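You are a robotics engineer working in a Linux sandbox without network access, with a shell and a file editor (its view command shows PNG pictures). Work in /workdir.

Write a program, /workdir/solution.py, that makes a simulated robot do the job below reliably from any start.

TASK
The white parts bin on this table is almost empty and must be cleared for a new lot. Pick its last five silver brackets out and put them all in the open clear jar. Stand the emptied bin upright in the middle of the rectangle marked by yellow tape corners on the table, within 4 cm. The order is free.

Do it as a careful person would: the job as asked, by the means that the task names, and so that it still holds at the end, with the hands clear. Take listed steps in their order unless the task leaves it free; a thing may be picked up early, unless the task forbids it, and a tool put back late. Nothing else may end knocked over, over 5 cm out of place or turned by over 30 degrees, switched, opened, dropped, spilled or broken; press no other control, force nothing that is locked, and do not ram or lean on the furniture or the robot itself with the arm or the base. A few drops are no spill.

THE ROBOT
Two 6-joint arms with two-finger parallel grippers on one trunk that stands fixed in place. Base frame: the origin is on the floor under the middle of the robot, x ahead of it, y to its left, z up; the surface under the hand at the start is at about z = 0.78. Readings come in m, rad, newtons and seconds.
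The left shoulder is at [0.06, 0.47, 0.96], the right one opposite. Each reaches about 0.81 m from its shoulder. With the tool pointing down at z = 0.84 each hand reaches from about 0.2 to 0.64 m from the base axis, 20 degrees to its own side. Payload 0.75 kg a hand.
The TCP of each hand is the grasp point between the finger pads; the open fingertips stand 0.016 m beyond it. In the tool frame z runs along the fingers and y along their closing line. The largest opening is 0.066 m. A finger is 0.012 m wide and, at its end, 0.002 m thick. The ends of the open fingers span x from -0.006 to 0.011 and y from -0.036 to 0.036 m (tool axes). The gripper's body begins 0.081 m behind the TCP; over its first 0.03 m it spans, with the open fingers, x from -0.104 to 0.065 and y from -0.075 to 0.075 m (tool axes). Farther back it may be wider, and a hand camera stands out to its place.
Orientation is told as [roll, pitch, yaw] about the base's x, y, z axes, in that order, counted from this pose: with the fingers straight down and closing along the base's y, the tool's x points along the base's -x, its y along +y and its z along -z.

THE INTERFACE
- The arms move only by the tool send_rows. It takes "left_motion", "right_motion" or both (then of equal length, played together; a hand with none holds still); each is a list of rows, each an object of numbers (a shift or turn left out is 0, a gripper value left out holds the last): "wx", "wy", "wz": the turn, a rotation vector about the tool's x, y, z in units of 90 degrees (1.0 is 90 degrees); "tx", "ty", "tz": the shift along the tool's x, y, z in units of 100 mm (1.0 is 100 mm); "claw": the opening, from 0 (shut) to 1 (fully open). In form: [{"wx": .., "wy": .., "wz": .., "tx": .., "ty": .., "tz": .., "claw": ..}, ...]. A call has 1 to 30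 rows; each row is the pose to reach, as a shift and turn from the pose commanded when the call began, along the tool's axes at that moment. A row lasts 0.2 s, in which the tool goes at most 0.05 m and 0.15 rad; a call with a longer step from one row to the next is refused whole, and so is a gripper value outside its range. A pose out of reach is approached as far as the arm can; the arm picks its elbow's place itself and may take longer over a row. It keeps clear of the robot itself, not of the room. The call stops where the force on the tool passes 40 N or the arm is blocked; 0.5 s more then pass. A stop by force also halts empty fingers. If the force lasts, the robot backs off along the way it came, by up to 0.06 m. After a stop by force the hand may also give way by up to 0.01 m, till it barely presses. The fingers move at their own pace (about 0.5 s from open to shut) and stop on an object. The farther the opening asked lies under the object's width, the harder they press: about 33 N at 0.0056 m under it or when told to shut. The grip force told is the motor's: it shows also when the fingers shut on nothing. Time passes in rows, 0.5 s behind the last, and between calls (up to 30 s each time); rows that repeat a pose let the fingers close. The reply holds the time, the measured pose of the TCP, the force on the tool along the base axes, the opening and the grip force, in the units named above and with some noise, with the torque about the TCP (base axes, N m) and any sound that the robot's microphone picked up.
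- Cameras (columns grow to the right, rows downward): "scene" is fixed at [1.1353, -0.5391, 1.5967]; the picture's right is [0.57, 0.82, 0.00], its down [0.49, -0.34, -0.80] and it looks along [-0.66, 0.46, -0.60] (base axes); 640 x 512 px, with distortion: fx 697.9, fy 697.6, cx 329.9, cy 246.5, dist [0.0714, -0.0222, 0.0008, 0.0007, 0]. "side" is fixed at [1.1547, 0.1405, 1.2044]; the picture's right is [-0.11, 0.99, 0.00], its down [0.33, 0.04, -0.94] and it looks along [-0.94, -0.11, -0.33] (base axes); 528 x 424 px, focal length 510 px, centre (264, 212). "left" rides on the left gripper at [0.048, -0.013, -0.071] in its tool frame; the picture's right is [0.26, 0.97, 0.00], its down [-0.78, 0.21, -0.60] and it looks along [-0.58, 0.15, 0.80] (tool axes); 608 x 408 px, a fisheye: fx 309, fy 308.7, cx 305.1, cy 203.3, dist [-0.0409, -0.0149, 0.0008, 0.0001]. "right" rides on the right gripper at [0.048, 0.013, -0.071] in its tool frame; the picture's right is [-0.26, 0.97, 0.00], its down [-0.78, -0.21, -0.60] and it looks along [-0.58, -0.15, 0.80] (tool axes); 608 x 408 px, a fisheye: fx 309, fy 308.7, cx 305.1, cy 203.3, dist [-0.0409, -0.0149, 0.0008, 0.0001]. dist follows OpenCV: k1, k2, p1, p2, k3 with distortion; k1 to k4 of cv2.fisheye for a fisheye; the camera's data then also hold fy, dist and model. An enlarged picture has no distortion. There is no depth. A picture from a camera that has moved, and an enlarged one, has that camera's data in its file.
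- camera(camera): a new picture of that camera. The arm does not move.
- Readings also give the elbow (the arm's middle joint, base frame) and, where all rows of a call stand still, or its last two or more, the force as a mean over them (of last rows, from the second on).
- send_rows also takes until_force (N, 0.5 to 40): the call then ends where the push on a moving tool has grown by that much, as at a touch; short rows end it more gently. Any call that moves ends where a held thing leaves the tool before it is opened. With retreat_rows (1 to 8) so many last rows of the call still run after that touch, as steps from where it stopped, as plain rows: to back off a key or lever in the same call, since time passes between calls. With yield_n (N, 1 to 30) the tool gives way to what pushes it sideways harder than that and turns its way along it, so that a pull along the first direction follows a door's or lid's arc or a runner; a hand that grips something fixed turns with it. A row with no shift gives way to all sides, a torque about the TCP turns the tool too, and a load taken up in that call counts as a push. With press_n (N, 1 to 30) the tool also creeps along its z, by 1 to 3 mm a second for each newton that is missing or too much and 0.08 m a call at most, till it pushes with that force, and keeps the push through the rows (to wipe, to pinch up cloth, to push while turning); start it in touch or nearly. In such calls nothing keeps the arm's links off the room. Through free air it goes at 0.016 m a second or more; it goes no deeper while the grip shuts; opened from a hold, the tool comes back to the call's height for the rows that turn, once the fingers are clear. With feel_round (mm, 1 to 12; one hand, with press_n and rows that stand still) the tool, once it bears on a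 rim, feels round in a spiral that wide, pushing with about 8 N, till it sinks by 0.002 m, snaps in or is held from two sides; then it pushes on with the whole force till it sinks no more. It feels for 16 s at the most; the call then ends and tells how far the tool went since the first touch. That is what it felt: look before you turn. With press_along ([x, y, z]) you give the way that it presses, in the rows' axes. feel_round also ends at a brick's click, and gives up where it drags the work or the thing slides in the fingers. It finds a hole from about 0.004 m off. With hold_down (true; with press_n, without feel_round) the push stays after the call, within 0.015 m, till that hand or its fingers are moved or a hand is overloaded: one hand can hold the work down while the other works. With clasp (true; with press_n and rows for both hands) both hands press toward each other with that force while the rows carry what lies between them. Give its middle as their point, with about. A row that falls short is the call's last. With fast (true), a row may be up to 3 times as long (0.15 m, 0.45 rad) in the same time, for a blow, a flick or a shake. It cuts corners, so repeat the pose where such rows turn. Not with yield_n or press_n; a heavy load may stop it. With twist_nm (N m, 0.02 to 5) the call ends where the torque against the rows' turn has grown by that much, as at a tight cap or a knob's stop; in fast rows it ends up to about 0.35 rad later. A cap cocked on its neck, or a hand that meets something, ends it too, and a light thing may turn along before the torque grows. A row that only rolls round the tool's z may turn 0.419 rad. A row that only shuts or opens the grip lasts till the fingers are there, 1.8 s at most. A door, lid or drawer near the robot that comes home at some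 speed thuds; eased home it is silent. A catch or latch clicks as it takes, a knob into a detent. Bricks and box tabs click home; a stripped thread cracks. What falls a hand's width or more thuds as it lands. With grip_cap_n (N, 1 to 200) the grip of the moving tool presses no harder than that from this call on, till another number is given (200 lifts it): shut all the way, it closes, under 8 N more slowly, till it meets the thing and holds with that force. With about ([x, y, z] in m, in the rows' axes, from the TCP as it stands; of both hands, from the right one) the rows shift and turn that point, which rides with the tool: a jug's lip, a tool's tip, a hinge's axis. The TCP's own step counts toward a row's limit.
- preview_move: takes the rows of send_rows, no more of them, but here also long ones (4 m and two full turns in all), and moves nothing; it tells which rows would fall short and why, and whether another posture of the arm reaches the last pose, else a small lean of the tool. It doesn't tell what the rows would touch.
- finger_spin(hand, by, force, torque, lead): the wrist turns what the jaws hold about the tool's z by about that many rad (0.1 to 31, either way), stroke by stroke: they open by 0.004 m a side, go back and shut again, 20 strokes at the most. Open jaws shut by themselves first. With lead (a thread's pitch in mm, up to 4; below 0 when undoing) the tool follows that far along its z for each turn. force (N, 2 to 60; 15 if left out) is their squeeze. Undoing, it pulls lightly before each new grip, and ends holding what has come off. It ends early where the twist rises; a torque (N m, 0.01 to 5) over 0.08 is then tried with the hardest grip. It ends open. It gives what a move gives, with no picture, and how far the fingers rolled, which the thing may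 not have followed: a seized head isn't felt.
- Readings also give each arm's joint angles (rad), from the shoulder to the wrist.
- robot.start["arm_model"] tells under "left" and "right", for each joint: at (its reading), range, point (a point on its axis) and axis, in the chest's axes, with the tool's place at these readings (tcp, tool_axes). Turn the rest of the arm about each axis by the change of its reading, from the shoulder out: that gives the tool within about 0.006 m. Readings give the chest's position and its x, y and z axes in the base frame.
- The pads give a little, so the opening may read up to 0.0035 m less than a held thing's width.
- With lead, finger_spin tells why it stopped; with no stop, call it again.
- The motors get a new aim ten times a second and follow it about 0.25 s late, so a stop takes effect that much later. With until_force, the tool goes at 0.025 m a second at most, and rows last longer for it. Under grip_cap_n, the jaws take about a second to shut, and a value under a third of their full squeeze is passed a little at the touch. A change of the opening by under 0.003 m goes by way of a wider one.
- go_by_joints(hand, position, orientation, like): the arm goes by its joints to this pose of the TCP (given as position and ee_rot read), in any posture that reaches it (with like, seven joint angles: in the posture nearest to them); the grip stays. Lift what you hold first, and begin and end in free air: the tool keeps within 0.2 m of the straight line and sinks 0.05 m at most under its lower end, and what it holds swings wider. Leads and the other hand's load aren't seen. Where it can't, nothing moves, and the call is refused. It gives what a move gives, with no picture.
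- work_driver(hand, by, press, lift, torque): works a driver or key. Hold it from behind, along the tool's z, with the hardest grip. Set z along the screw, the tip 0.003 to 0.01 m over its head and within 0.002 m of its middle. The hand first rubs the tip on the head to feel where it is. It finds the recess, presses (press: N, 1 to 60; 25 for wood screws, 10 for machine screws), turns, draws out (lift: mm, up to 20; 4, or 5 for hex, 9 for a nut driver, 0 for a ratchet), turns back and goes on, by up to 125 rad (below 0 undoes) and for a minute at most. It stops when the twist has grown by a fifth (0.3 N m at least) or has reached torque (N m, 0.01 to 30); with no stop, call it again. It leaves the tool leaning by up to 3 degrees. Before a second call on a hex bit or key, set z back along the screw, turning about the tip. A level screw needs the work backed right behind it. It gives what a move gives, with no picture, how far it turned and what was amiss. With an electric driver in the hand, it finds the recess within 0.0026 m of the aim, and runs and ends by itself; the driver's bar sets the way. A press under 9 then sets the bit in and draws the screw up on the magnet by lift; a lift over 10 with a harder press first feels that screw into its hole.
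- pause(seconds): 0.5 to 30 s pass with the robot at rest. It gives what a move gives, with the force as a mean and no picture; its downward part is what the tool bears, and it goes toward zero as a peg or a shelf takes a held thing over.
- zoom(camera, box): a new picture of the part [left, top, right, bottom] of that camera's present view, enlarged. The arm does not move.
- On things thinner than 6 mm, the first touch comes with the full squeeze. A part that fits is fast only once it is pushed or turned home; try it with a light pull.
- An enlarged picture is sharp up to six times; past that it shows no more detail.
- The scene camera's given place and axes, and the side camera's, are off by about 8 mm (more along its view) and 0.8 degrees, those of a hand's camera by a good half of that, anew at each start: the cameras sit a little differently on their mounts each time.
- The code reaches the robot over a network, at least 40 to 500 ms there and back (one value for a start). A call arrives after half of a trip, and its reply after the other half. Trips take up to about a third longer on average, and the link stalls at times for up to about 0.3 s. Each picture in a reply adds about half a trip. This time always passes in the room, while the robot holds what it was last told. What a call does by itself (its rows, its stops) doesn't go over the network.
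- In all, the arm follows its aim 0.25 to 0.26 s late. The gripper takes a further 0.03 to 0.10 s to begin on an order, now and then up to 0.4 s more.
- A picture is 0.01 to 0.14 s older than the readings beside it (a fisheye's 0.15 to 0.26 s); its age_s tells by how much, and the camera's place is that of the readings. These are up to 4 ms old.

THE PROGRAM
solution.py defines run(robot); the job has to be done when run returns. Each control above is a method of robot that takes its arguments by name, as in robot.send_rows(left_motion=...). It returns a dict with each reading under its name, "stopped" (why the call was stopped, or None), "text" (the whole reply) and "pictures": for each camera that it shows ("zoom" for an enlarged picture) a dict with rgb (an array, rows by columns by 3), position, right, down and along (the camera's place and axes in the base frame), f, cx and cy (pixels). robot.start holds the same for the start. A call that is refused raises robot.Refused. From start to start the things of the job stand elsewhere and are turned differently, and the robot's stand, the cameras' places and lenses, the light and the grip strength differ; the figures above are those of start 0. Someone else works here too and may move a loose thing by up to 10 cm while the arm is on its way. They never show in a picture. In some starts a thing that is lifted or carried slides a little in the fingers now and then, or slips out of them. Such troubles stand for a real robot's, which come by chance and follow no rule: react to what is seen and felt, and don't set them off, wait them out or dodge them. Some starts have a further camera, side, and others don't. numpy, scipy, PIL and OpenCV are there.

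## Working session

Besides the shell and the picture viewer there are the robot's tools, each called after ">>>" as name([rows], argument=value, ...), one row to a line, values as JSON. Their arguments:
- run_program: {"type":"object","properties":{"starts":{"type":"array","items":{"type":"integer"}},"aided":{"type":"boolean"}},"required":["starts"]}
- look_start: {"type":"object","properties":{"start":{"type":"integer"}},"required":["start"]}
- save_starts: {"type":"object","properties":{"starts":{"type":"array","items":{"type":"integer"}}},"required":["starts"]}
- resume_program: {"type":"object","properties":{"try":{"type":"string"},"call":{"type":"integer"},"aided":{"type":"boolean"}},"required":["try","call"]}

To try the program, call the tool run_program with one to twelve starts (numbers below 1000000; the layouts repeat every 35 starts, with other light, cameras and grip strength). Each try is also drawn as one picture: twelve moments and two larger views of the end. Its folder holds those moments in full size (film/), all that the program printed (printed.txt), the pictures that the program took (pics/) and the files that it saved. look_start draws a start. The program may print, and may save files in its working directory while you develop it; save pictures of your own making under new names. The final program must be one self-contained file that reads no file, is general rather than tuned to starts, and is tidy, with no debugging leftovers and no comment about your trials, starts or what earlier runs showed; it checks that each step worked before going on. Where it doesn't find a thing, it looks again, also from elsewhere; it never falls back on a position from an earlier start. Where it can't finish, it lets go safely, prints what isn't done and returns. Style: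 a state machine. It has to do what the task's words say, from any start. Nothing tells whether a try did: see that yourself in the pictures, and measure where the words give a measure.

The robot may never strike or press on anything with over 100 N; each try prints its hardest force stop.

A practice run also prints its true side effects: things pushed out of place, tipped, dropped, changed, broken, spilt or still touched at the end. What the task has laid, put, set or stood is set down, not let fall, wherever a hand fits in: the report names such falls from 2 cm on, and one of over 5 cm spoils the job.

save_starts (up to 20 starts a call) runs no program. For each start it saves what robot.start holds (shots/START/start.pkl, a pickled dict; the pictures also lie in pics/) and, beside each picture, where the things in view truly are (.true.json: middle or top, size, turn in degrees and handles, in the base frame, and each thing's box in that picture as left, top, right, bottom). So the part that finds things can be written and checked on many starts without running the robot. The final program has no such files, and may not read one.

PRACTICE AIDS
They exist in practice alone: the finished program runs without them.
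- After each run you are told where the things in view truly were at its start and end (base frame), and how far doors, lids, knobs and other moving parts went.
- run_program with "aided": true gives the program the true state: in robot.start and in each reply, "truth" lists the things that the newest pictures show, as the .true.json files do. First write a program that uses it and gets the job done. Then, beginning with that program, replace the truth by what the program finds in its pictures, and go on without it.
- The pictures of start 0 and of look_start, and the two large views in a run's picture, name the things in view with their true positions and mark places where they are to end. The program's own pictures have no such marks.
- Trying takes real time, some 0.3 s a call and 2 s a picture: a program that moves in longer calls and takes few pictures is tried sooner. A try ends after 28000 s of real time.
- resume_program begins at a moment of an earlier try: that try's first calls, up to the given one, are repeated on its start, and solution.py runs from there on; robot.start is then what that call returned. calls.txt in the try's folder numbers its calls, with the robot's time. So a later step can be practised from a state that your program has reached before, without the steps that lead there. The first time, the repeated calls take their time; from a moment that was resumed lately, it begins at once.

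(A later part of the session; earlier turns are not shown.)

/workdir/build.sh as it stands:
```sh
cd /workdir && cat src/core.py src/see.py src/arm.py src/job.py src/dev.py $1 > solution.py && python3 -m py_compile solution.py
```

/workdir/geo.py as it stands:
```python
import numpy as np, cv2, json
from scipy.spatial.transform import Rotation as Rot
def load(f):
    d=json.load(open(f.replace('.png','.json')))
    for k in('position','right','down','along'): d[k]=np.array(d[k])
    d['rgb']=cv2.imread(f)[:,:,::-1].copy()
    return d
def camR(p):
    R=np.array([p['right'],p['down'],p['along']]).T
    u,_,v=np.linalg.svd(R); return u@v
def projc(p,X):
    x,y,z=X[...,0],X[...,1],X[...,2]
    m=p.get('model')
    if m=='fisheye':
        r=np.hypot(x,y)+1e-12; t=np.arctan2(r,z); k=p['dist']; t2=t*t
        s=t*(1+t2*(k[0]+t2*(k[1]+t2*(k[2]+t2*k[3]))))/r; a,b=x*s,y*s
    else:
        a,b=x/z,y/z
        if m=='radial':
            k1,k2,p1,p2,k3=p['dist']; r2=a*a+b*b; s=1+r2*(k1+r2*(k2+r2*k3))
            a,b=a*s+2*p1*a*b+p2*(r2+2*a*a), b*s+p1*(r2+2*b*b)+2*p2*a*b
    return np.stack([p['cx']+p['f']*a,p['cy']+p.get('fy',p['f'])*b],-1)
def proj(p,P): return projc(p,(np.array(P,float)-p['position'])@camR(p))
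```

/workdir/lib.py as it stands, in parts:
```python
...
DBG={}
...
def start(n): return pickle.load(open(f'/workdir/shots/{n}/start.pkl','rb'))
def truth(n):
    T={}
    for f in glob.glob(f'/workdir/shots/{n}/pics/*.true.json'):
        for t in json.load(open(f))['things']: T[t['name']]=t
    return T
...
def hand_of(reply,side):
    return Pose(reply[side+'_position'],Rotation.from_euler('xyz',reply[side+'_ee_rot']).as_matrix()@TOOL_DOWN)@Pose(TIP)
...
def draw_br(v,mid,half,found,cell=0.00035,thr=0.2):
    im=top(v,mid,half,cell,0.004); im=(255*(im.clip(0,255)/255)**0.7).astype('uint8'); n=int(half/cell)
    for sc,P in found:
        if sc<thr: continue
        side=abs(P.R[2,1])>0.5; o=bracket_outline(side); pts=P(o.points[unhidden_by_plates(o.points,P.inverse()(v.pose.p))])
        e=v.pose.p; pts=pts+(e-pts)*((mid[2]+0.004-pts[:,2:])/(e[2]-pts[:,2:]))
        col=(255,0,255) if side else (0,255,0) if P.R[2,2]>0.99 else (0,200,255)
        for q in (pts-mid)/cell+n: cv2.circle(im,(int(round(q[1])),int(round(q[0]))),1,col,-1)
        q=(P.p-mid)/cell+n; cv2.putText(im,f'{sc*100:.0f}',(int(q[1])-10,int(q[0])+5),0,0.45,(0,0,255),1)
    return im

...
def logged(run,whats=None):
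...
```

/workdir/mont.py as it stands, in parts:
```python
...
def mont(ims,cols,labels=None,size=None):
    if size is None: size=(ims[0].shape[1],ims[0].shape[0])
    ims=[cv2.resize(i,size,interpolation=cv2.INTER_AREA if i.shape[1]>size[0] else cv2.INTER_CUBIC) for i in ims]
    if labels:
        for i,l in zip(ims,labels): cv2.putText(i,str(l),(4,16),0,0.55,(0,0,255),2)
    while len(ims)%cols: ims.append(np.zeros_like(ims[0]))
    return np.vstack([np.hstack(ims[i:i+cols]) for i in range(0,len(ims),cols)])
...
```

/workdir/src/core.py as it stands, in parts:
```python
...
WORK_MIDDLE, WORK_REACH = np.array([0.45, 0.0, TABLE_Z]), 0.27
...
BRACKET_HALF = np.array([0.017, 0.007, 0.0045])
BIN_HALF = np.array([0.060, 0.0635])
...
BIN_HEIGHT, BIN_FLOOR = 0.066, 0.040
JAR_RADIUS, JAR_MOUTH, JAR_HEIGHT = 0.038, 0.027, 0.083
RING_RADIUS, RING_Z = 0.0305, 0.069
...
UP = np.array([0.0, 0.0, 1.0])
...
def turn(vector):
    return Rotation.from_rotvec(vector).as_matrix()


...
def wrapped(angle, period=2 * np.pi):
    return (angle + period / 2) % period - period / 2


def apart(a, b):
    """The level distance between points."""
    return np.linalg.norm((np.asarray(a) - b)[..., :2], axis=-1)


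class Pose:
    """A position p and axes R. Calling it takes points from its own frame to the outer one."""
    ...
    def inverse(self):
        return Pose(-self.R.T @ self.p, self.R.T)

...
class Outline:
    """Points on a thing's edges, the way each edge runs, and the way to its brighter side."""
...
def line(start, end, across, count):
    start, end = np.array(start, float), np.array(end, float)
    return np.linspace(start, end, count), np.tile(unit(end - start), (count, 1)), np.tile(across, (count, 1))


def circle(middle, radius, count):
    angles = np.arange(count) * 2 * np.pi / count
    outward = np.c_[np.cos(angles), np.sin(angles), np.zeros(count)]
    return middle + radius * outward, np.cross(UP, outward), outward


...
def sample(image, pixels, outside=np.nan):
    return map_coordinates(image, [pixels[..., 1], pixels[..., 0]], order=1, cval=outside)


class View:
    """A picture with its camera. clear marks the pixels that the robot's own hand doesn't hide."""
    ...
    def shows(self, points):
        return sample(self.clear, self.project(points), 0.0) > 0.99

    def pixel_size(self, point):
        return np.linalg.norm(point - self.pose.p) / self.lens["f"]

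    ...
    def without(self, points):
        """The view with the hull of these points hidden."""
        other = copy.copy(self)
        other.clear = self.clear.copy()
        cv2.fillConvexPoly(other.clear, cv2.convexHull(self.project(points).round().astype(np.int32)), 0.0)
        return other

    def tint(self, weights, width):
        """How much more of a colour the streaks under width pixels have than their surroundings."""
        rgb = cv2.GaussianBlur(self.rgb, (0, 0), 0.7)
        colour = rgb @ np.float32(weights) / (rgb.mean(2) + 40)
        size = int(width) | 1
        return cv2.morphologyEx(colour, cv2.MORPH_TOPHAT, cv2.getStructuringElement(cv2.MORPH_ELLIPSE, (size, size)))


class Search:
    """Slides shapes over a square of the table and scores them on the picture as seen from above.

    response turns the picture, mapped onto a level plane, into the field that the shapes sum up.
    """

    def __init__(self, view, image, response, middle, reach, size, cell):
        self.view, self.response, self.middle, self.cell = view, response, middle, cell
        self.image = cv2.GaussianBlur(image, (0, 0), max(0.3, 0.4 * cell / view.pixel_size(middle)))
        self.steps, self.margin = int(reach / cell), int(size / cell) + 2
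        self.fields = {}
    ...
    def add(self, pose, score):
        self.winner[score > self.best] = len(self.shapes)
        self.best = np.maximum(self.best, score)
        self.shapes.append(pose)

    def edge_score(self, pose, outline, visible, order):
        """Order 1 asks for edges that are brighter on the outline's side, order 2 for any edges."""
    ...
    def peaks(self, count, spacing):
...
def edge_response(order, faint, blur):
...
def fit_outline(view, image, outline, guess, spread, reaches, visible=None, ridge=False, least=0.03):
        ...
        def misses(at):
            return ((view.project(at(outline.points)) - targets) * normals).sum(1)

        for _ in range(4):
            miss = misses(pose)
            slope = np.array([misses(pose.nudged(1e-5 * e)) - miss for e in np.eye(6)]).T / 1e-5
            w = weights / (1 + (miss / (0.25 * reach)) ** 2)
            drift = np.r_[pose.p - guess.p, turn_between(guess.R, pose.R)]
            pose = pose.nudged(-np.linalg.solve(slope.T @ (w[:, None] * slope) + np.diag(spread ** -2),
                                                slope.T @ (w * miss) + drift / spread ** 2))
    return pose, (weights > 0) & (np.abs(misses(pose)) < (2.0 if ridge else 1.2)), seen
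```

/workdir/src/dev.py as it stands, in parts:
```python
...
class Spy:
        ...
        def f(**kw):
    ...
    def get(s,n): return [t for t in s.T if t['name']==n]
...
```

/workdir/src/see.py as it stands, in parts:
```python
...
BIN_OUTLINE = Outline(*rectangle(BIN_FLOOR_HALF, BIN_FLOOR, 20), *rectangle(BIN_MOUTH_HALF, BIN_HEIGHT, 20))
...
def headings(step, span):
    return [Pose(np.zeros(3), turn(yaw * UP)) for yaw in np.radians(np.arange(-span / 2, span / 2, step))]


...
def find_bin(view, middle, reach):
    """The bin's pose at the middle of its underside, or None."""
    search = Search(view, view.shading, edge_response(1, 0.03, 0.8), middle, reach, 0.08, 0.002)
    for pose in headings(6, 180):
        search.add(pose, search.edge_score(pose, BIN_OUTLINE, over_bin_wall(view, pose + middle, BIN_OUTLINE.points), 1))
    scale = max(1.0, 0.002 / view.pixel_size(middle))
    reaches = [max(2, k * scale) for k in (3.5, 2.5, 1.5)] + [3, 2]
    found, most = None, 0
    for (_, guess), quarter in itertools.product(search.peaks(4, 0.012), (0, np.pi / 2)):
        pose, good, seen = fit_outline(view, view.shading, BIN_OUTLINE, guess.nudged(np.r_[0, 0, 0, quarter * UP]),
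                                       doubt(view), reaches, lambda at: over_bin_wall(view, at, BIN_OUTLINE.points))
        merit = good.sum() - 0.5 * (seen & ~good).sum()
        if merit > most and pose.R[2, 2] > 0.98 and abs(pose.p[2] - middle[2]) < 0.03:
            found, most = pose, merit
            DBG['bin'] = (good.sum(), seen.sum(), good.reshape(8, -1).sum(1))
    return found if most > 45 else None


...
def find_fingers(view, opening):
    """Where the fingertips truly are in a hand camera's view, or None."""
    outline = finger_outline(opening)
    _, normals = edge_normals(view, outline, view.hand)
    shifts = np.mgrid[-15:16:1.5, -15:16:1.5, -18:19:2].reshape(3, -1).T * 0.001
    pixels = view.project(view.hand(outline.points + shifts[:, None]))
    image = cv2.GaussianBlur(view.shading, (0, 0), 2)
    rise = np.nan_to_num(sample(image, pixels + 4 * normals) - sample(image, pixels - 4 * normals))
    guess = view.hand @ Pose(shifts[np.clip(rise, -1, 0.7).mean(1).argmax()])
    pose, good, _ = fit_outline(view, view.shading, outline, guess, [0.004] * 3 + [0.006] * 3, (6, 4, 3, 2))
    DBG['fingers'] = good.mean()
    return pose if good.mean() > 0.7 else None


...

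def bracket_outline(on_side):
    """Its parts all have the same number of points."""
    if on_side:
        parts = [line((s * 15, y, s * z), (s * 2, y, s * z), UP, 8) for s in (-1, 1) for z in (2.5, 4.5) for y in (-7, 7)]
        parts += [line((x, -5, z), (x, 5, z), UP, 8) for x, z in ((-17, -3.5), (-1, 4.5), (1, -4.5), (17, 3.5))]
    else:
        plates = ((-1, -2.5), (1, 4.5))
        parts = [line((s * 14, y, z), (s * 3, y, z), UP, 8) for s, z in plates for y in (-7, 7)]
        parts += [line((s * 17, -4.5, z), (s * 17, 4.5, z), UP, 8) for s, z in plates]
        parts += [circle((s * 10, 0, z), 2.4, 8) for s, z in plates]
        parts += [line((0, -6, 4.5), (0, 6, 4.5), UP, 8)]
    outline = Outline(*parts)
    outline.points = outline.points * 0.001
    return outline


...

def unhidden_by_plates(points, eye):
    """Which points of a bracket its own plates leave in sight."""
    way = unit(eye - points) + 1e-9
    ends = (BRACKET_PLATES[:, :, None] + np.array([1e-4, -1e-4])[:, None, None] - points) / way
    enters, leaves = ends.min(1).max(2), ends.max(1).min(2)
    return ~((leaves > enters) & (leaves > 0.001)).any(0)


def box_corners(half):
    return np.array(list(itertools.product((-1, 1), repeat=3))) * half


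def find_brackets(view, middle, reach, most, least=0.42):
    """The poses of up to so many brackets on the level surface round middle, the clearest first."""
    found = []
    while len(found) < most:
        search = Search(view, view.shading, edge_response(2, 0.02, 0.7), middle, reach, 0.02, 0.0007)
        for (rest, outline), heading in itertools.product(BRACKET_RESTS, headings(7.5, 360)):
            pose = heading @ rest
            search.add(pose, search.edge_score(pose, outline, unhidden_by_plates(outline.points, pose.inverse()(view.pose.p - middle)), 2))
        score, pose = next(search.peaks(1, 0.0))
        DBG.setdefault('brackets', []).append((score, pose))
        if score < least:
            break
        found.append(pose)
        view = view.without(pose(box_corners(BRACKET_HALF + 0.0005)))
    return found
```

View /workdir/v/m.png

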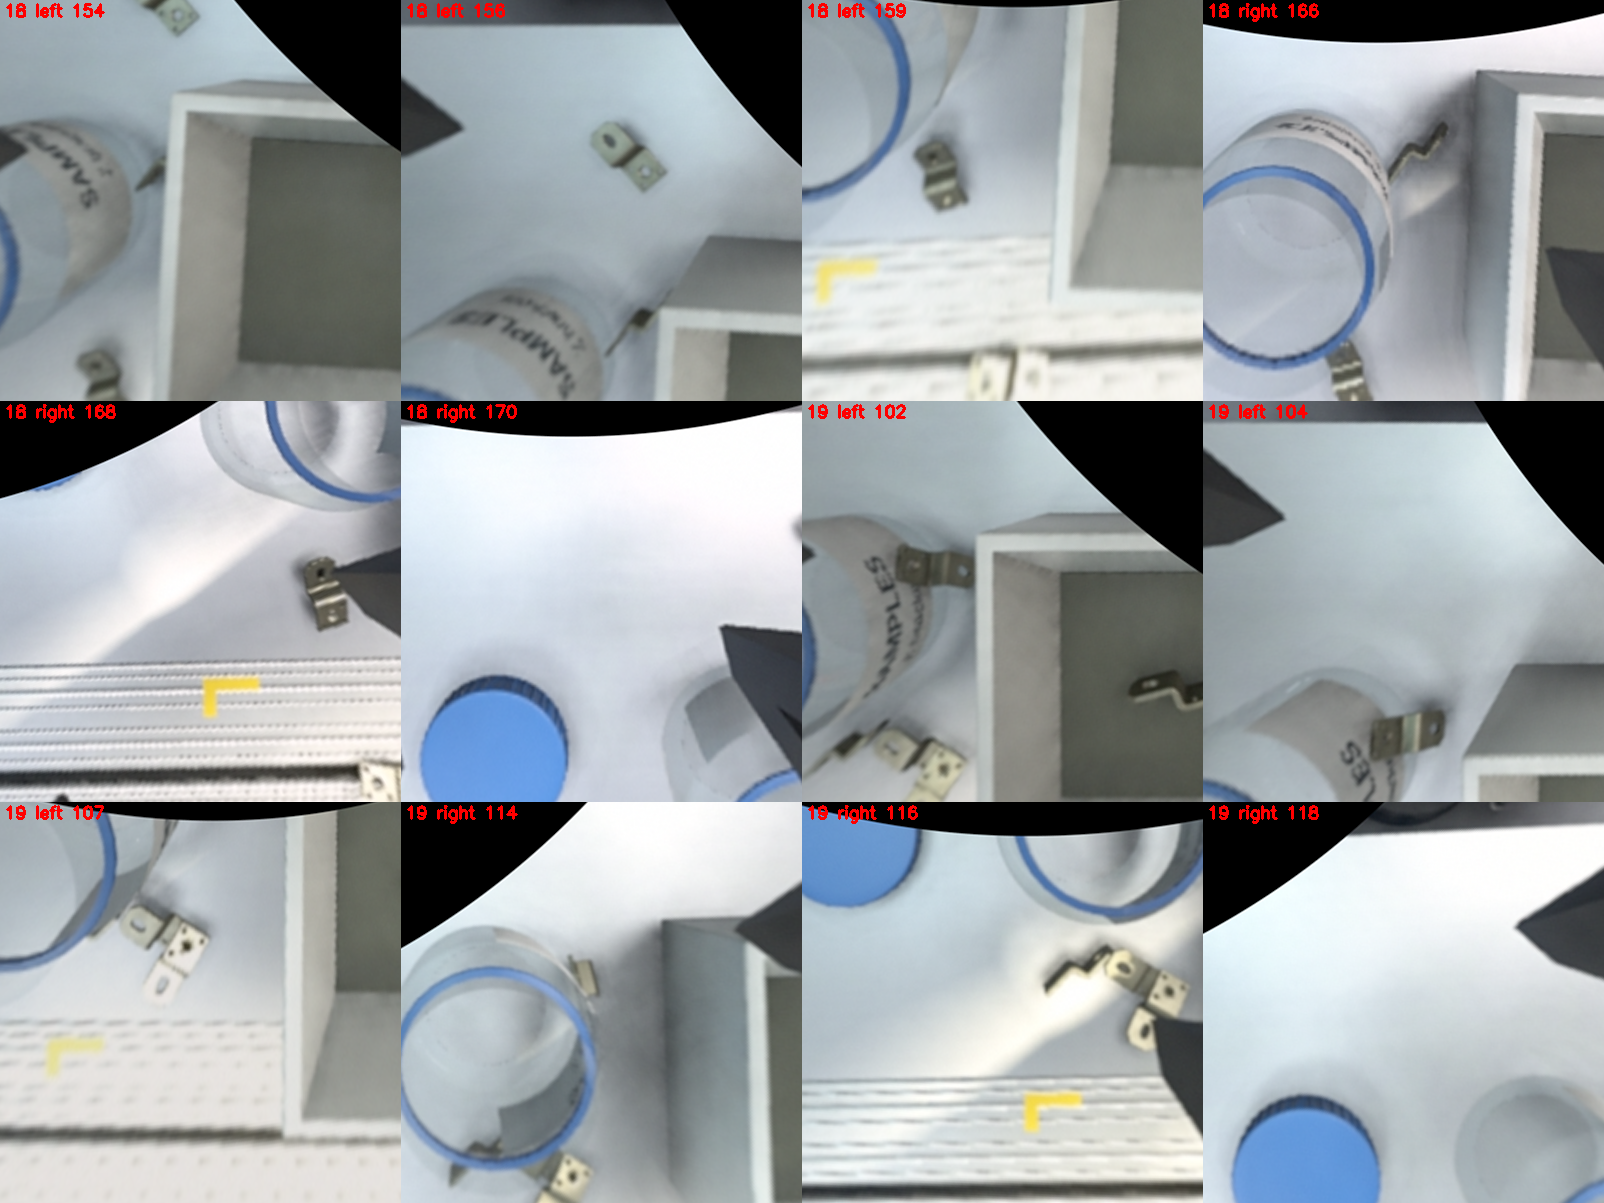

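```bash
cd /workdir && python3 - <<'EOF'
p='src/see.py'; s=open(p).read()
a=s.index('def bracket_outline'); b=s.index('def unhidden_by_plates')
s=s[:a]+'''def bracket_outlines(on_side):
    """A bracket's edges, and the lines that prolong the long ones. Parts have equally many points."""
    if on_side:
        sides = [(s, y, s * z) for s in (-1, 1) for z in (2.5, 4.5) for y in (-7, 7)]
        parts = [line((s * 15, y, z), (s * 2, y, z), UP, 8) for s, y, z in sides]
        parts += [line((x, -5, z), (x, 5, z), UP, 8) for x, z in ((-17, -3.5), (-1, 4.5), (1, -4.5), (17, 3.5))]
        parts += [line((x, y, -2.5), (x, y, 2.5), UP, 4) for x in (-1, 1) for y in (-7, 7)]
    else:
        plates = ((-1, -2.5), (1, 4.5))
        sides = [(s, y, z) for s, z in plates for y in (-7, 7)]
        parts = [line((s * 14, y, z), (s * 3, y, z), UP, 8) for s, y, z in sides]
        parts += [line((s * 17, -4.5, z), (s * 17, 4.5, z), UP, 8) for s, z in plates]
        parts += [circle((s * 10, 0, z), 2.4, 8) for s, z in plates]
        parts += [line((0, -6, 4.5), (0, 6, 4.5), UP, 8)]
    outlines = Outline(*parts), Outline(*(line((s * 20, y, z), (s * 27, y, z), UP, 3) for s, y, z in sides))
    for outline in outlines:
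        outline.points = outline.points * 0.001
    return outlines


BRACKET_RESTS = [(Pose(0.0045 * UP, turn([0, tilt, 0])), *bracket_outlines(False)) for tilt in (0, 0.41)]
BRACKET_RESTS += [(Pose(0.007 * UP, turn([roll, 0, 0])), *bracket_outlines(True)) for roll in (np.pi / 2, -np.pi / 2)]


'''+s[b:]
a=s.index('def find_brackets')
s=s[:a]+'''def find_brackets(view, middle, reach, most, least=0.42):
    """The poses of up to so many brackets on the level surface round middle, the clearest first.

    Edges that run on past a bracket's ends count against it.
    """
    found = []
    while len(found) < most:
        search = Search(view, view.shading, edge_response(2, FAINT, 0.7), middle, reach, 0.029, 0.0007)
        for (rest, outline, beyond), heading in itertools.product(BRACKET_RESTS, headings(7.5, 360)):
            pose = heading @ rest
            visible = unhidden_by_plates(outline.points, pose.inverse()(view.pose.p - middle))
            search.add(pose, search.edge_score(pose, outline, visible, 2)
                       - LAM * np.maximum(search.edge_score(pose, beyond, slice(None), 2), 0))
        score, pose = next(search.peaks(1, 0.0))
        DBG.setdefault('brackets', []).append((score, pose))
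        if score < least:
            break
        found.append(pose)
        view = view.without(pose(box_corners(BRACKET_HALF + 0.0005)))
    return found
FAINT, LAM = 0.02, 1.0
'''
open(p,'w').write(s)
p='lib.py'; s=open(p).read()
s=s.replace("o=bracket_outline(side)","o=bracket_outlines(side)[0]")
open(p,'w').write(s)
EOF
cat > t9.py <<'EOF'
import lib
from lib import *
from multiprocessing import Pool
lib.FAINT,lib.LAM=float(sys.argv[1]),float(sys.argv[2])
def masked(v,e):
    B,J=Pose(*e['bin']),Pose(e['jar'])
    v=v.without(B(box_corners([*BIN_HALF, BIN_HEIGHT / 2]) + BIN_HEIGHT / 2 * UP))
    return v.without(J(np.vstack([circle(z * UP, JAR_RADIUS, 16)[0] for z in (0, RING_Z)])))
def work(a):
    run,what,pick=a; out=[]
    L=list(logged(run,(what,)))
    for i,(v,e) in enumerate(L):
        if pick and i not in pick: continue
        B=[t for t in e['truth'] if t['name']=='white parts bin']
        off=(e['bin'][0]-B[0]['centre'])*[1,1,0] if B else np.zeros(3)
        T=[(np.array(t['centre'])+off,t) for t in e['truth'] if t['name']=='steel bracket']
        reach={'brackets':0.042,'hover':0.007,'sweep':0.07}[what]
        if what=='sweep': v=masked(v,e)
        T=[(c,t) for c,t in T if np.abs((c-e['arg'])[:2]).max()<reach+0.008 and abs(c[2]-e['arg'][2])<0.025]
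        DBG.pop('brackets',None); find_brackets(v,e['arg'],reach,1 if what=='hover' else len(T)+1,0.2)
        for sc,P in DBG['brackets']:
            d,c,t=min([(apart(P.p,c),c,t) for c,t in T],key=lambda x:x[0],default=(1,0,0))
            ok=d<(0.012 if what=='sweep' else 0.006) and abs(wrapped(P.yaw-np.radians(t['yaw']),np.pi))<0.35
            out.append((run[5:],what,i,'T' if ok else 'near' if d<0.02 else 'F',round(sc,2),'side' if abs(P.R[2,1])>.5 else 'flat',t['tilt'] if t and d<0.02 else None,P.p[:2].round(3).tolist()))
    return out
if __name__=='__main__':
    jobs=[(f'runs/016_start{n}','sweep',None) for n in range(18,24)]+[(f'runs/016_start{n}','brackets',(2,3,5,6,7,8)) for n in range(18,24)]+[(f'runs/015_start{n}','brackets',(4,5,6,7)) for n in (10,11,13,14,15,16,17)]+[(f'runs/015_start{n}','hover',None) for n in (10,11,13,14,15,16,17)]+[(f'runs/016_start{n}','hover',None) for n in range(18,24)]
    with Pool(2) as p: R=sum(p.map(work,jobs,1),[])
    pickle.dump(R,open('v/R.pkl','wb'))
    for what in('brackets','hover','sweep'):
        for k in('T','near','F'):
            for m in('flat','side'):
                s=sorted(int(r[4]*100) for r in R if r[1]==what and r[3]==k and r[5]==m)
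                if s: print(what,k,m,len(s),s[:14] if k=='T' else s[-12:], 'median',s[len(s)//2])
EOF
export OMP_NUM_THREADS=1; time python3 t9.py 0.02 1.0
```

```text
brackets T flat 66 [40, 42, 45, 46, 47, 48, 50, 50, 50, 51, 53, 54, 54, 59] median 70
brackets T side 3 [39, 44, 44] median 44
brackets near flat 8 [23, 24, 25, 25, 25, 26, 26, 28] median 25
brackets near side 7 [23, 23, 25, 28, 33, 33, 34] median 28
brackets F flat 11 [25, 25, 25, 25, 27, 27, 28, 28, 30, 32, 33] median 27
brackets F side 15 [25, 26, 26, 26, 26, 26, 26, 26, 32, 34, 36, 39] median 26
hover T flat 76 [51, 53, 53, 54, 56, 60, 61, 62, 62, 62, 62, 64, 64, 65] median 69
hover F side 9 [22, 22, 22, 23, 24, 25, 28, 39, 40] median 24
sweep T flat 24 [21, 30, 35, 40, 42, 44, 45, 46, 47, 47, 48, 49, 50, 52] median 50
sweep T side 13 [27, 27, 32, 33, 34, 35, 35, 37, 39, 43, 45, 49, 63] median 35
sweep near flat 4 [25, 26, 28, 32] median 28
sweep near side 7 [20, 23, 23, 25, 28, 30, 33] median 25
sweep F flat 10 [19, 19, 20, 21, 22, 24, 24, 28, 30, 34] median 24
sweep F side 43 [31, 31, 32, 32, 33, 33, 33, 34, 34, 35, 35, 38] median 27
real	1m13.118s
user	2m22.263s
sys	0m2.005s
```

```bash
cd /workdir && cat > t10.py <<'EOF'
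from lib import *
R=pickle.load(open('v/R.pkl','rb')); ims=[];labs=[]
sel=[r for r in R if r[3]=='T' and r[5]=='side']+[r for r in R if r[3]=='T' and r[5]=='flat' and r[1]=='sweep' and r[4]<0.46]+sorted([r for r in R if r[3]=='F'],key=lambda r:-r[4])[:9]
for r in sel:
    v,e=list(logged('runs/'+r[0],(r[1],)))[r[2]]; mid=np.r_[r[7],e['arg'][2]]
    DBG.pop('brackets',None); find_brackets(v,mid,0.002,1,0)
    ims.append(draw_br(v,mid,0.025,DBG['brackets'],0.0002)); labs.append(f'{r[3]} {r[1][:3]} {r[4]} {r[6]}')
cv2.imwrite('v/m.png',mont.mont(ims,8,labs,(240,240)))
EOF
python3 t10.py
```

```text
(no output)
```

View /workdir/v/m.png

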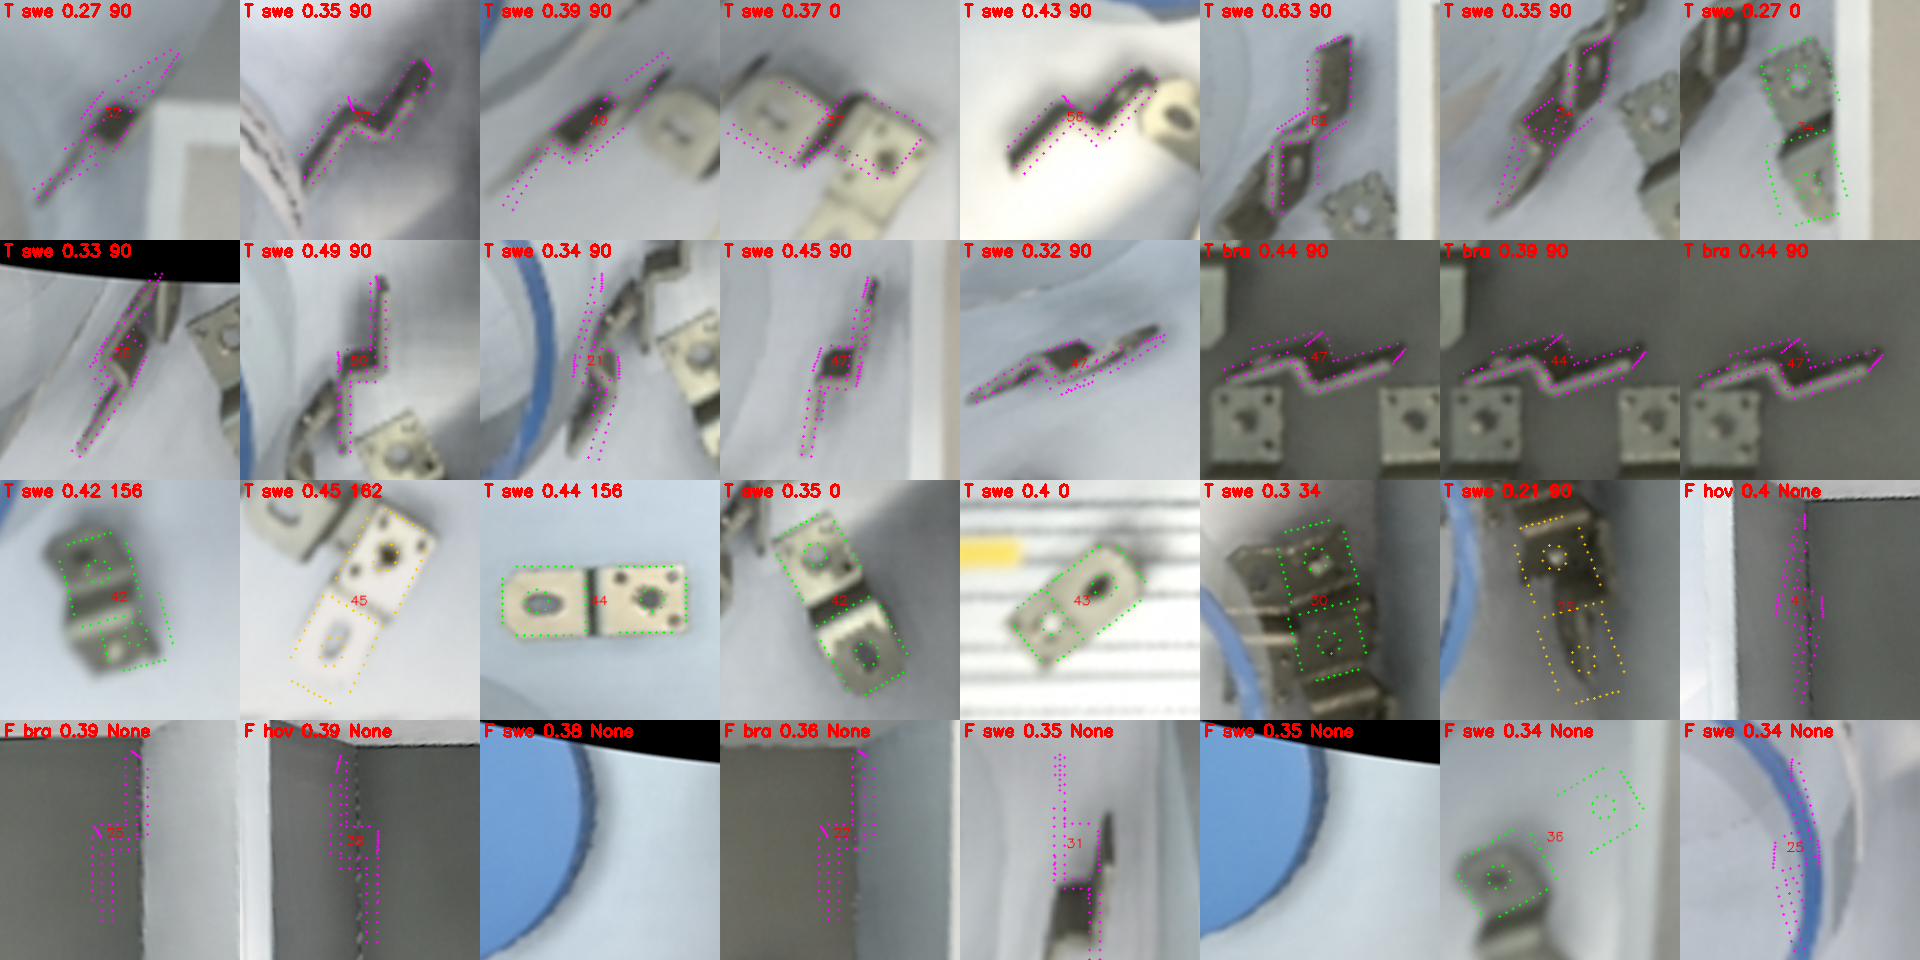

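```bash
cd /workdir && python3 - <<'EOF'
p='src/core.py'; s=open(p).read()
s=s.replace('''    return pose, (weights > 0) & (np.abs(misses(pose)) < (2.0 if ridge else 1.2)), seen''','''    good = (weights > 0) & (np.abs(misses(pose)) < (2.0 if ridge else 1.2))
    if not ridge:
        along = normals[:, ::-1] * [-1, 1]
        good &= np.abs(sample(image, targets + along, 0.0) - sample(image, targets - along, 0.0)) < 0.35 * peak
    return pose, good, seen''')
open(p,'w').write(s)
p='src/see.py'; s=open(p).read()
s=s.replace("DBG['bin'] = (good.sum(), seen.sum(), good.reshape(8, -1).sum(1))","DBG['bin'] = (good.sum(), seen.sum(), good.reshape(8, -1).sum(1), merit, pose)")
open(p,'w').write(s)
EOF
cat > t11.py <<'EOF'
from lib import *
from multiprocessing import Pool
def ev(v,c,reach,mid):
    out=[]
    for hide in (0,1):
        w=v.without(c+box_corners([.085,.085,.05])) if hide else v
        DBG.pop('bin',None); find_bin(w,mid,reach); d=DBG.get('bin')
        out.append((int(d[0]),int(d[1]),int(d[3]),apart(d[4].p,c)<0.03,int(min(d[2].reshape(2,2,2).sum((0,2))))) if d else (0,0,0,False,0))
    return out
def work(n):
    st=start(n); c=np.array(truth(n)['white parts bin']['centre']); R={}
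    for cam in('scene','side'): R[cam]=ev(View(st['pictures'][cam]),c,WORK_REACH,WORK_MIDDLE)
    return R
def work2(run):
    R=[]
    for v,e in list(logged(run,('brackets','sweep')))[::2]:
        c=e['bin'][0]+[0,0,.033]; R.append(ev(v,c,0.2,np.r_[c[0]+0.07,c[1],e['bin'][0][2]]))
    return R
def show(name,L):
    print(name,'true ',sorted([(a[2],round(a[0]/max(a[1],1),2),a[4]) for a,b in L if a[3]])[:12],'missed',[a for a,b in L if not a[3]],len(L))
    print(name,'false',sorted([(b[2],round(b[0]/max(b[1],1),2),b[4]) for a,b in L])[-6:])
with Pool(2) as p:
    R=p.map(work,range(35)); show('scene',[r['scene'] for r in R]); show('side',[r['side'] for r in R])
    R=sum(p.map(work2,sorted(glob.glob('runs/01[67]_*'))),[]); show('hand',R)
v,e=next(logged('runs/015_start12',('brackets',))); find_bin(v,e['bin'][0],0.13); print(DBG['bin'][:4])
sh=[]
for n in range(35):
    st=start(n); v=View(st['pictures']['left']); v.hand=hand_of(st,'left'); find_fingers(v,0.066); sh.append(round(DBG['fingers'],2))
print(sorted(map(float,sh)))
EOF
export OMP_NUM_THREADS=1; time python3 t11.py
```

```text
scene true  [(91, 0.86, 45), (97, 0.89, 46), (98, 0.88, 46), (101, 0.81, 53), (101, 0.83, 40), (101, 0.85, 45), (101, 0.92, 51), (106, 0.94, 52), (107, 0.88, 47), (108, 0.88, 51), (108, 0.95, 52), (109, 0.94, 53)] missed [] 35
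scene false [(39, 0.52, 6), (43, 0.54, 10), (45, 0.56, 1), (47, 0.56, 1), (47, 0.57, 1), (54, 0.59, 15)]
side true  [(66, 0.75, 40), (70, 0.76, 37), (70, 0.78, 38), (72, 0.78, 39), (79, 0.83, 43), (80, 0.83, 43), (81, 0.83, 45), (83, 0.83, 45), (86, 0.78, 40), (86, 0.85, 46), (86, 0.86, 46), (86, 0.86, 47)] missed [] 35
side false [(35, 0.54, 6), (35, 0.55, 15), (37, 0.52, 6), (39, 0.57, 15), (44, 0.6, 9), (44, 0.61, 26)]
hand true  [(55, 1.0, 20), (69, 0.92, 21), (91, 0.85, 50), (93, 0.83, 49), (96, 0.9, 46), (98, 0.88, 51), (105, 0.78, 53), (109, 0.81, 50), (111, 0.9, 56), (112, 0.84, 60), (112, 0.88, 57), (113, 0.82, 63)] missed [(52, 118, 19, np.False_, 14), (63, 122, 33, np.False_, 19), (55, 130, 17, np.False_, 3), (38, 86, 14, np.False_, 0), (62, 120, 33, np.False_, 22), (63, 132, 28, np.False_, 9), (61, 128, 27, np.False_, 9)] 69
hand false [(33, 0.53, 25), (37, 0.52, 12), (39, 0.55, 13), (45, 0.58, 16), (47, 0.59, 17), (48, 0.6, 18)]
(np.int64(58), np.int64(110), array([ 0, 18,  0,  0, 12, 15,  4,  9]), np.float64(32.0))
[0.78, 0.82, 0.83, 0.85, 0.85, 0.87, 0.88, 0.88, 0.88, 0.88, 0.88, 0.88, 0.88, 0.9, 0.9, 0.9, 0.9, 0.9, 0.92, 0.92, 0.93, 0.93, 0.93, 0.95, 0.95, 0.95, 0.95, 0.95, 0.95, 0.97, 0.97, 0.97, 0.97, 0.98, 1.0]
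real	1m12.096s
user	1m58.874s
sys	0m2.838s
```

```bash
cd /workdir && python3 - <<'EOF'
p='src/see.py'; s=open(p).read()
s=s.replace('''        merit = good.sum() - 0.5 * (seen & ~good).sum()
        if merit > most and pose.R[2, 2] > 0.98 and abs(pose.p[2] - middle[2]) < 0.03:''','''        merit = good.sum() - 0.5 * (seen & ~good).sum()
        level = pose.R[2, 2] > 0.98 and abs(pose.p[2] - middle[2]) < 0.03
        if merit > most and level and good.sum() > 0.68 * seen.sum():''')
s=s.replace("return found if most > 45 else None","return found if most > 50 else None")
s=s.replace("return pose if good.mean() > 0.7 else None","return pose if good.mean() > 0.65 else None")
open(p,'w').write(s)
EOF
python3 - <<'EOF'
from lib import *
for run in sorted(glob.glob('runs/01[67]_*')):
    for v,e in list(logged(run,('brackets','sweep')))[::2]:
        c=e['bin'][0]; f=find_bin(v,np.r_[c[0]+0.07,c[1],c[2]],0.2)
        if not f or apart(f.p,c)>0.02: print(run,e['what'],e['n'],f and f.p,v.shows(Pose(*e['bin'])(BIN_OUTLINE.points)).mean().round(2))
EOF
```

```text
runs/016_start18 sweep 170 None 0.0
runs/016_start19 sweep 116 None 0.25
runs/016_start20 sweep 111 None 0.14
runs/016_start21 sweep 101 None 0.29
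runs/016_start21 sweep 110 None 0.33
runs/016_start22 sweep 110 None 0.36
runs/016_start23 sweep 113 None 0.24
```

```bash
cd /workdir && python3 - <<'EOF'
p='src/core.py'; s=open(p).read()
s=s.replace('''        return cv2.morphologyEx(colour, cv2.MORPH_TOPHAT, cv2.getStructuringElement(cv2.MORPH_ELLIPSE, (size, size)))
''','''        return cv2.morphologyEx(colour, cv2.MORPH_TOPHAT, cv2.getStructuringElement(cv2.MORPH_ELLIPSE, (size, size)))

    def contrast(self, width):
        """How much each pixel's colour differs from the usual one within width pixels."""
        usual = cv2.medianBlur(self.lens["rgb"].astype(np.uint8), int(width) | 1).astype(np.float32)
        return np.abs(cv2.GaussianBlur(self.rgb, (0, 0), 0.7) - usual).max(2) / (usual.mean(2) + 25)
''')
open(p,'w').write(s)
p='src/see.py'; s=open(p).read()
a=s.index('def find_brackets')
s=s[:a]+'''def find_brackets(view, middle, reach, most, least=0.42):
    """The poses of up to so many brackets on the level surface round middle, the clearest first.

    Edges that run on past a bracket's ends count against it, as does a plate that looks like its background.
    """
    contrast = np.clip(view.contrast(0.035 / view.pixel_size(middle)) / CON, 0, 1)
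    found = []
    while len(found) < most:
        edges = Search(view, view.shading, edge_response(2, FAINT, 0.7), middle, reach, 0.029, 0.0007)
        areas = Search(view, contrast, np.multiply, middle, reach, 0.029, 0.0007)
        for (rest, outline, beyond), heading in itertools.product(BRACKET_RESTS, headings(7.5, 360)):
            pose = heading @ rest
            visible = unhidden_by_plates(outline.points, pose.inverse()(view.pose.p - middle))
            solid = np.minimum(*(areas.score(pose(face), np.ones(len(face))) for face in BRACKET_FACES))
            edges.add(pose, edges.edge_score(pose, outline, visible, 2) + MU * solid
                      - LAM * np.maximum(edges.edge_score(pose, beyond, slice(None), 2), 0))
        score, pose = next(edges.peaks(1, 0.0))
        DBG.setdefault('brackets', []).append((score, pose))
        if score < least:
            break
        found.append(pose)
        view = view.without(pose(box_corners(BRACKET_HALF + 0.0005)))
    return found
FAINT, LAM, CON, MU = 0.02, 1.0, 0.15, 0.25
'''
s=s.replace('''

def bracket_outlines''','''BRACKET_FACES = [np.array([(s * x, y, s * 3.5) for x in (4, 9, 14) for y in (-4.5, 4.5)]) * 0.001 for s in (-1, 1)]


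def bracket_outlines''')
open(p,'w').write(s)
EOF
sed -i 's/^lib.FAINT.*/lib.FAINT,lib.LAM,lib.CON,lib.MU=map(float,sys.argv[1:5])/' t9.py; export OMP_NUM_THREADS=1; time python3 t9.py 0.02 1.0 0.15 0.25; python3 t9.py 0.015 1.0 0.2 0.35
```

```text
brackets T flat 64 [62, 63, 67, 68, 68, 69, 69, 69, 70, 72, 73, 83, 83, 84] median 92
brackets T side 3 [63, 65, 66] median 65
brackets near flat 10 [37, 37, 38, 38, 40, 42, 42, 42, 50, 59] median 42
brackets near side 7 [36, 37, 38, 38, 50, 51, 53] median 38
brackets F flat 12 [37, 38, 40, 42, 42, 42, 44, 50, 55, 55, 56, 56] median 44
brackets F side 14 [37, 38, 38, 39, 40, 41, 41, 41, 41, 42, 44, 45] median 41
hover T flat 76 [70, 72, 75, 75, 76, 79, 80, 81, 83, 83, 84, 84, 84, 85] median 93
hover F side 9 [32, 32, 33, 36, 39, 40, 42, 56, 59] median 39
sweep T flat 23 [53, 54, 54, 64, 65, 67, 68, 69, 70, 71, 71, 72, 75, 77] median 72
sweep T side 14 [42, 46, 46, 51, 56, 56, 57, 59, 59, 60, 67, 70, 73, 88] median 59
sweep near flat 6 [28, 37, 38, 39, 44, 49] median 39
sweep near side 8 [21, 35, 36, 37, 37, 40, 40, 55] median 37
sweep F flat 9 [25, 26, 28, 31, 31, 32, 36, 44, 44] median 31
sweep F side 44 [45, 46, 48, 50, 51, 51, 51, 52, 53, 53, 54, 56] median 37
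brackets T flat 62 [76, 76, 77, 77, 77, 77, 78, 79, 79, 90, 91, 96, 96, 97] median 103
brackets T side 3 [72, 72, 75] median 72
brackets near flat 8 [41, 42, 46, 47, 61, 67, 73, 74] median 61
brackets near side 11 [41, 43, 43, 44, 45, 47, 48, 60, 61, 63, 67] median 47
brackets F flat 9 [40, 45, 45, 47, 48, 56, 64, 65, 65] median 48
brackets F side 17 [44, 44, 44, 45, 45, 46, 46, 47, 47, 47, 48, 50] median 45
hover T flat 76 [77, 79, 83, 83, 84, 85, 86, 88, 91, 92, 93, 93, 93, 93] median 104
hover F side 9 [36, 36, 37, 39, 43, 44, 46, 61, 67] median 43
sweep T flat 23 [57, 60, 63, 77, 77, 77, 78, 79, 79, 81, 82, 85, 88, 89] median 85
sweep T side 17 [44, 46, 49, 50, 51, 54, 59, 62, 67, 68, 69, 69, 70, 75] median 67
sweep near flat 5 [31, 44, 44, 46, 47] median 44
sweep near side 5 [40, 41, 43, 45, 67] median 43
sweep F flat 10 [22, 31, 32, 34, 34, 35, 35, 37, 46, 52] median 35
sweep F side 45 [53, 54, 55, 57, 57, 57, 59, 61, 61, 61, 64, 64] median 42
real	1m37.700s
user	3m8.445s
sys	0m2.636s
```

```bash
cd /workdir && python3 - <<'EOF'
p='src/core.py'; s=open(p).read()
a=s.index('\n    def contrast'); b=s.index('\n\nclass Search')
s=s[:a]+s[b:]
open(p,'w').write(s)
p='src/see.py'; s=open(p).read()
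s=s.replace('''BRACKET_FACES = [np.array([(s * x, y, s * 3.5) for x in (4, 9, 14) for y in (-4.5, 4.5)]) * 0.001 for s in (-1, 1)]
''','')
a=s.index('def find_brackets')
s=s[:a]+'''def find_brackets(view, middle, reach, most, least=0.42):
    """The poses of up to so many brackets on the level surface round middle, the clearest first.

    Both halves of a bracket have to show, and edges that run on past its ends count against it.
    """
    found = []
    while len(found) < most:
        search = Search(view, view.shading, edge_response(2, FAINT, BLUR), middle, reach, 0.029, 0.0007)
        for (rest, outline, beyond), heading in itertools.product(BRACKET_RESTS, headings(7.5, 360)):
            pose = heading @ rest
            visible = unhidden_by_plates(outline.points, pose.inverse()(view.pose.p - middle))
            a, b = (search.edge_score(pose, outline, visible & (s * outline.points[:, 0] > -0.0005), 2) for s in (-1, 1))
            search.add(pose, (a + b) / 2 - MU * np.abs(a - b) - LAM * np.maximum(search.edge_score(pose, beyond, slice(None), 2), 0))
        score, pose = next(search.peaks(1, 0.0))
        DBG.setdefault('brackets', []).append((score, pose))
        if score < least:
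            break
        found.append(pose)
        view = view.without(pose(box_corners(BRACKET_HALF + 0.0005)))
    return found
FAINT, LAM, BLUR, MU = 0.02, 1.0, 0.7, 0.25
'''
open(p,'w').write(s)
p='t9.py'; s=open(p).read()
s=s.replace('lib.CON','lib.BLUR')
s=s.replace('''    v=v.without(B(box_corners([*BIN_HALF, BIN_HEIGHT / 2]) + BIN_HEIGHT / 2 * UP))
''','''    v=v.without(B(box_corners([*BIN_HALF+0.003, BIN_HEIGHT / 2]) + BIN_HEIGHT / 2 * UP))
    blue=(v.rgb[...,2]-v.rgb[...,0])/(v.rgb.mean(2)+40)>0.4
    v.clear=v.clear*(1-cv2.dilate(blue.astype(np.uint8),np.ones((11,11),np.uint8)))
''')
open(p,'w').write(s)
EOF
export OMP_NUM_THREADS=1; time python3 t9.py 0.02 1.0 0.7 0.3; python3 t9.py 0.02 1.0 1.0 0.3;  python3 t9.py 0.04 1.0 0.7 0.3
```

```text
brackets T flat 67 [26, 28, 34, 38, 42, 44, 44, 45, 45, 49, 50, 50, 51, 54] median 69
brackets T side 3 [38, 42, 44] median 42
brackets near flat 3 [22, 28, 28] median 28
brackets near side 14 [21, 21, 22, 22, 23, 23, 24, 26, 26, 28, 28, 30] median 23
brackets F flat 3 [21, 24, 28] median 24
brackets F side 20 [22, 23, 23, 24, 24, 25, 25, 25, 28, 30, 31, 32] median 23
hover T flat 75 [51, 52, 55, 55, 56, 61, 61, 61, 61, 62, 63, 64, 64, 64] median 69
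hover near flat 1 [46] median 46
hover F side 9 [20, 21, 21, 22, 24, 25, 28, 35, 39] median 24
sweep T flat 26 [14, 22, 25, 27, 28, 33, 38, 41, 41, 44, 45, 45, 45, 49] median 49
sweep T side 14 [18, 20, 26, 30, 31, 32, 33, 35, 35, 36, 39, 43, 45, 59] median 35
sweep near flat 2 [22, 28] median 28
sweep near side 4 [20, 22, 25, 27] median 25
sweep F flat 13 [19, 19, 20, 20, 20, 20, 20, 22, 24, 24, 24, 27] median 20
sweep F side 29 [21, 22, 22, 23, 24, 24, 26, 26, 26, 27, 32, 34] median 20
brackets T flat 66 [25, 28, 32, 42, 42, 42, 42, 42, 46, 46, 46, 47, 49, 55] median 64
brackets T side 3 [37, 41, 41] median 41
brackets near flat 3 [21, 27, 28] median 27
brackets near side 16 [21, 21, 22, 22, 22, 22, 23, 24, 26, 26, 26, 28] median 22
brackets F flat 3 [19, 22, 27] median 22
brackets F side 19 [21, 21, 22, 23, 24, 24, 24, 24, 28, 28, 30, 32] median 22
hover T flat 75 [47, 47, 51, 51, 53, 54, 54, 54, 55, 56, 56, 56, 56, 56] median 63
hover near flat 1 [43] median 43
hover F side 9 [20, 20, 21, 21, 23, 24, 27, 34, 38] median 23
sweep T flat 24 [13, 25, 27, 30, 34, 38, 39, 41, 41, 42, 43, 46, 46, 47] median 46
sweep T side 14 [17, 24, 24, 28, 28, 28, 30, 32, 32, 32, 38, 41, 43, 55] median 32
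sweep near flat 2 [21, 28] median 28
sweep near side 4 [15, 19, 21, 26] median 21
sweep F flat 13 [18, 18, 18, 18, 19, 19, 21, 21, 23, 23, 23, 25] median 19
sweep F side 29 [20, 21, 21, 22, 22, 23, 24, 24, 26, 26, 31, 33] median 19
brackets T flat 68 [16, 23, 26, 30, 33, 36, 38, 39, 39, 39, 41, 41, 42, 42] median 60
brackets T side 3 [32, 36, 37] median 36
brackets near flat 3 [17, 23, 24] median 23
brackets near side 11 [15, 16, 16, 17, 18, 18, 18, 19, 20, 23, 24] median 18
brackets F flat 5 [15, 15, 16, 18, 22] median 16
brackets F side 18 [16, 16, 16, 17, 18, 18, 18, 19, 21, 22, 22, 25] median 17
hover T flat 75 [45, 47, 48, 49, 51, 53, 54, 54, 55, 56, 56, 56, 56, 56] median 62
hover near flat 1 [39] median 39
hover F side 9 [15, 15, 15, 15, 18, 19, 20, 25, 28] median 18
sweep T flat 24 [23, 25, 25, 28, 31, 34, 35, 37, 37, 39, 39, 41, 42, 42] median 42
sweep T side 14 [15, 20, 21, 27, 27, 28, 28, 28, 31, 31, 33, 35, 40, 51] median 28
sweep near flat 2 [16, 24] median 24
sweep near side 3 [12, 14, 16] median 14
sweep F flat 13 [10, 11, 16, 16, 16, 16, 17, 17, 18, 18, 19, 20] median 16
sweep F side 18 [14, 15, 16, 16, 17, 17, 17, 20, 20, 22, 24, 26] median 16
real	1m21.134s
user	2m38.148s
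sys	0m1.411s
```

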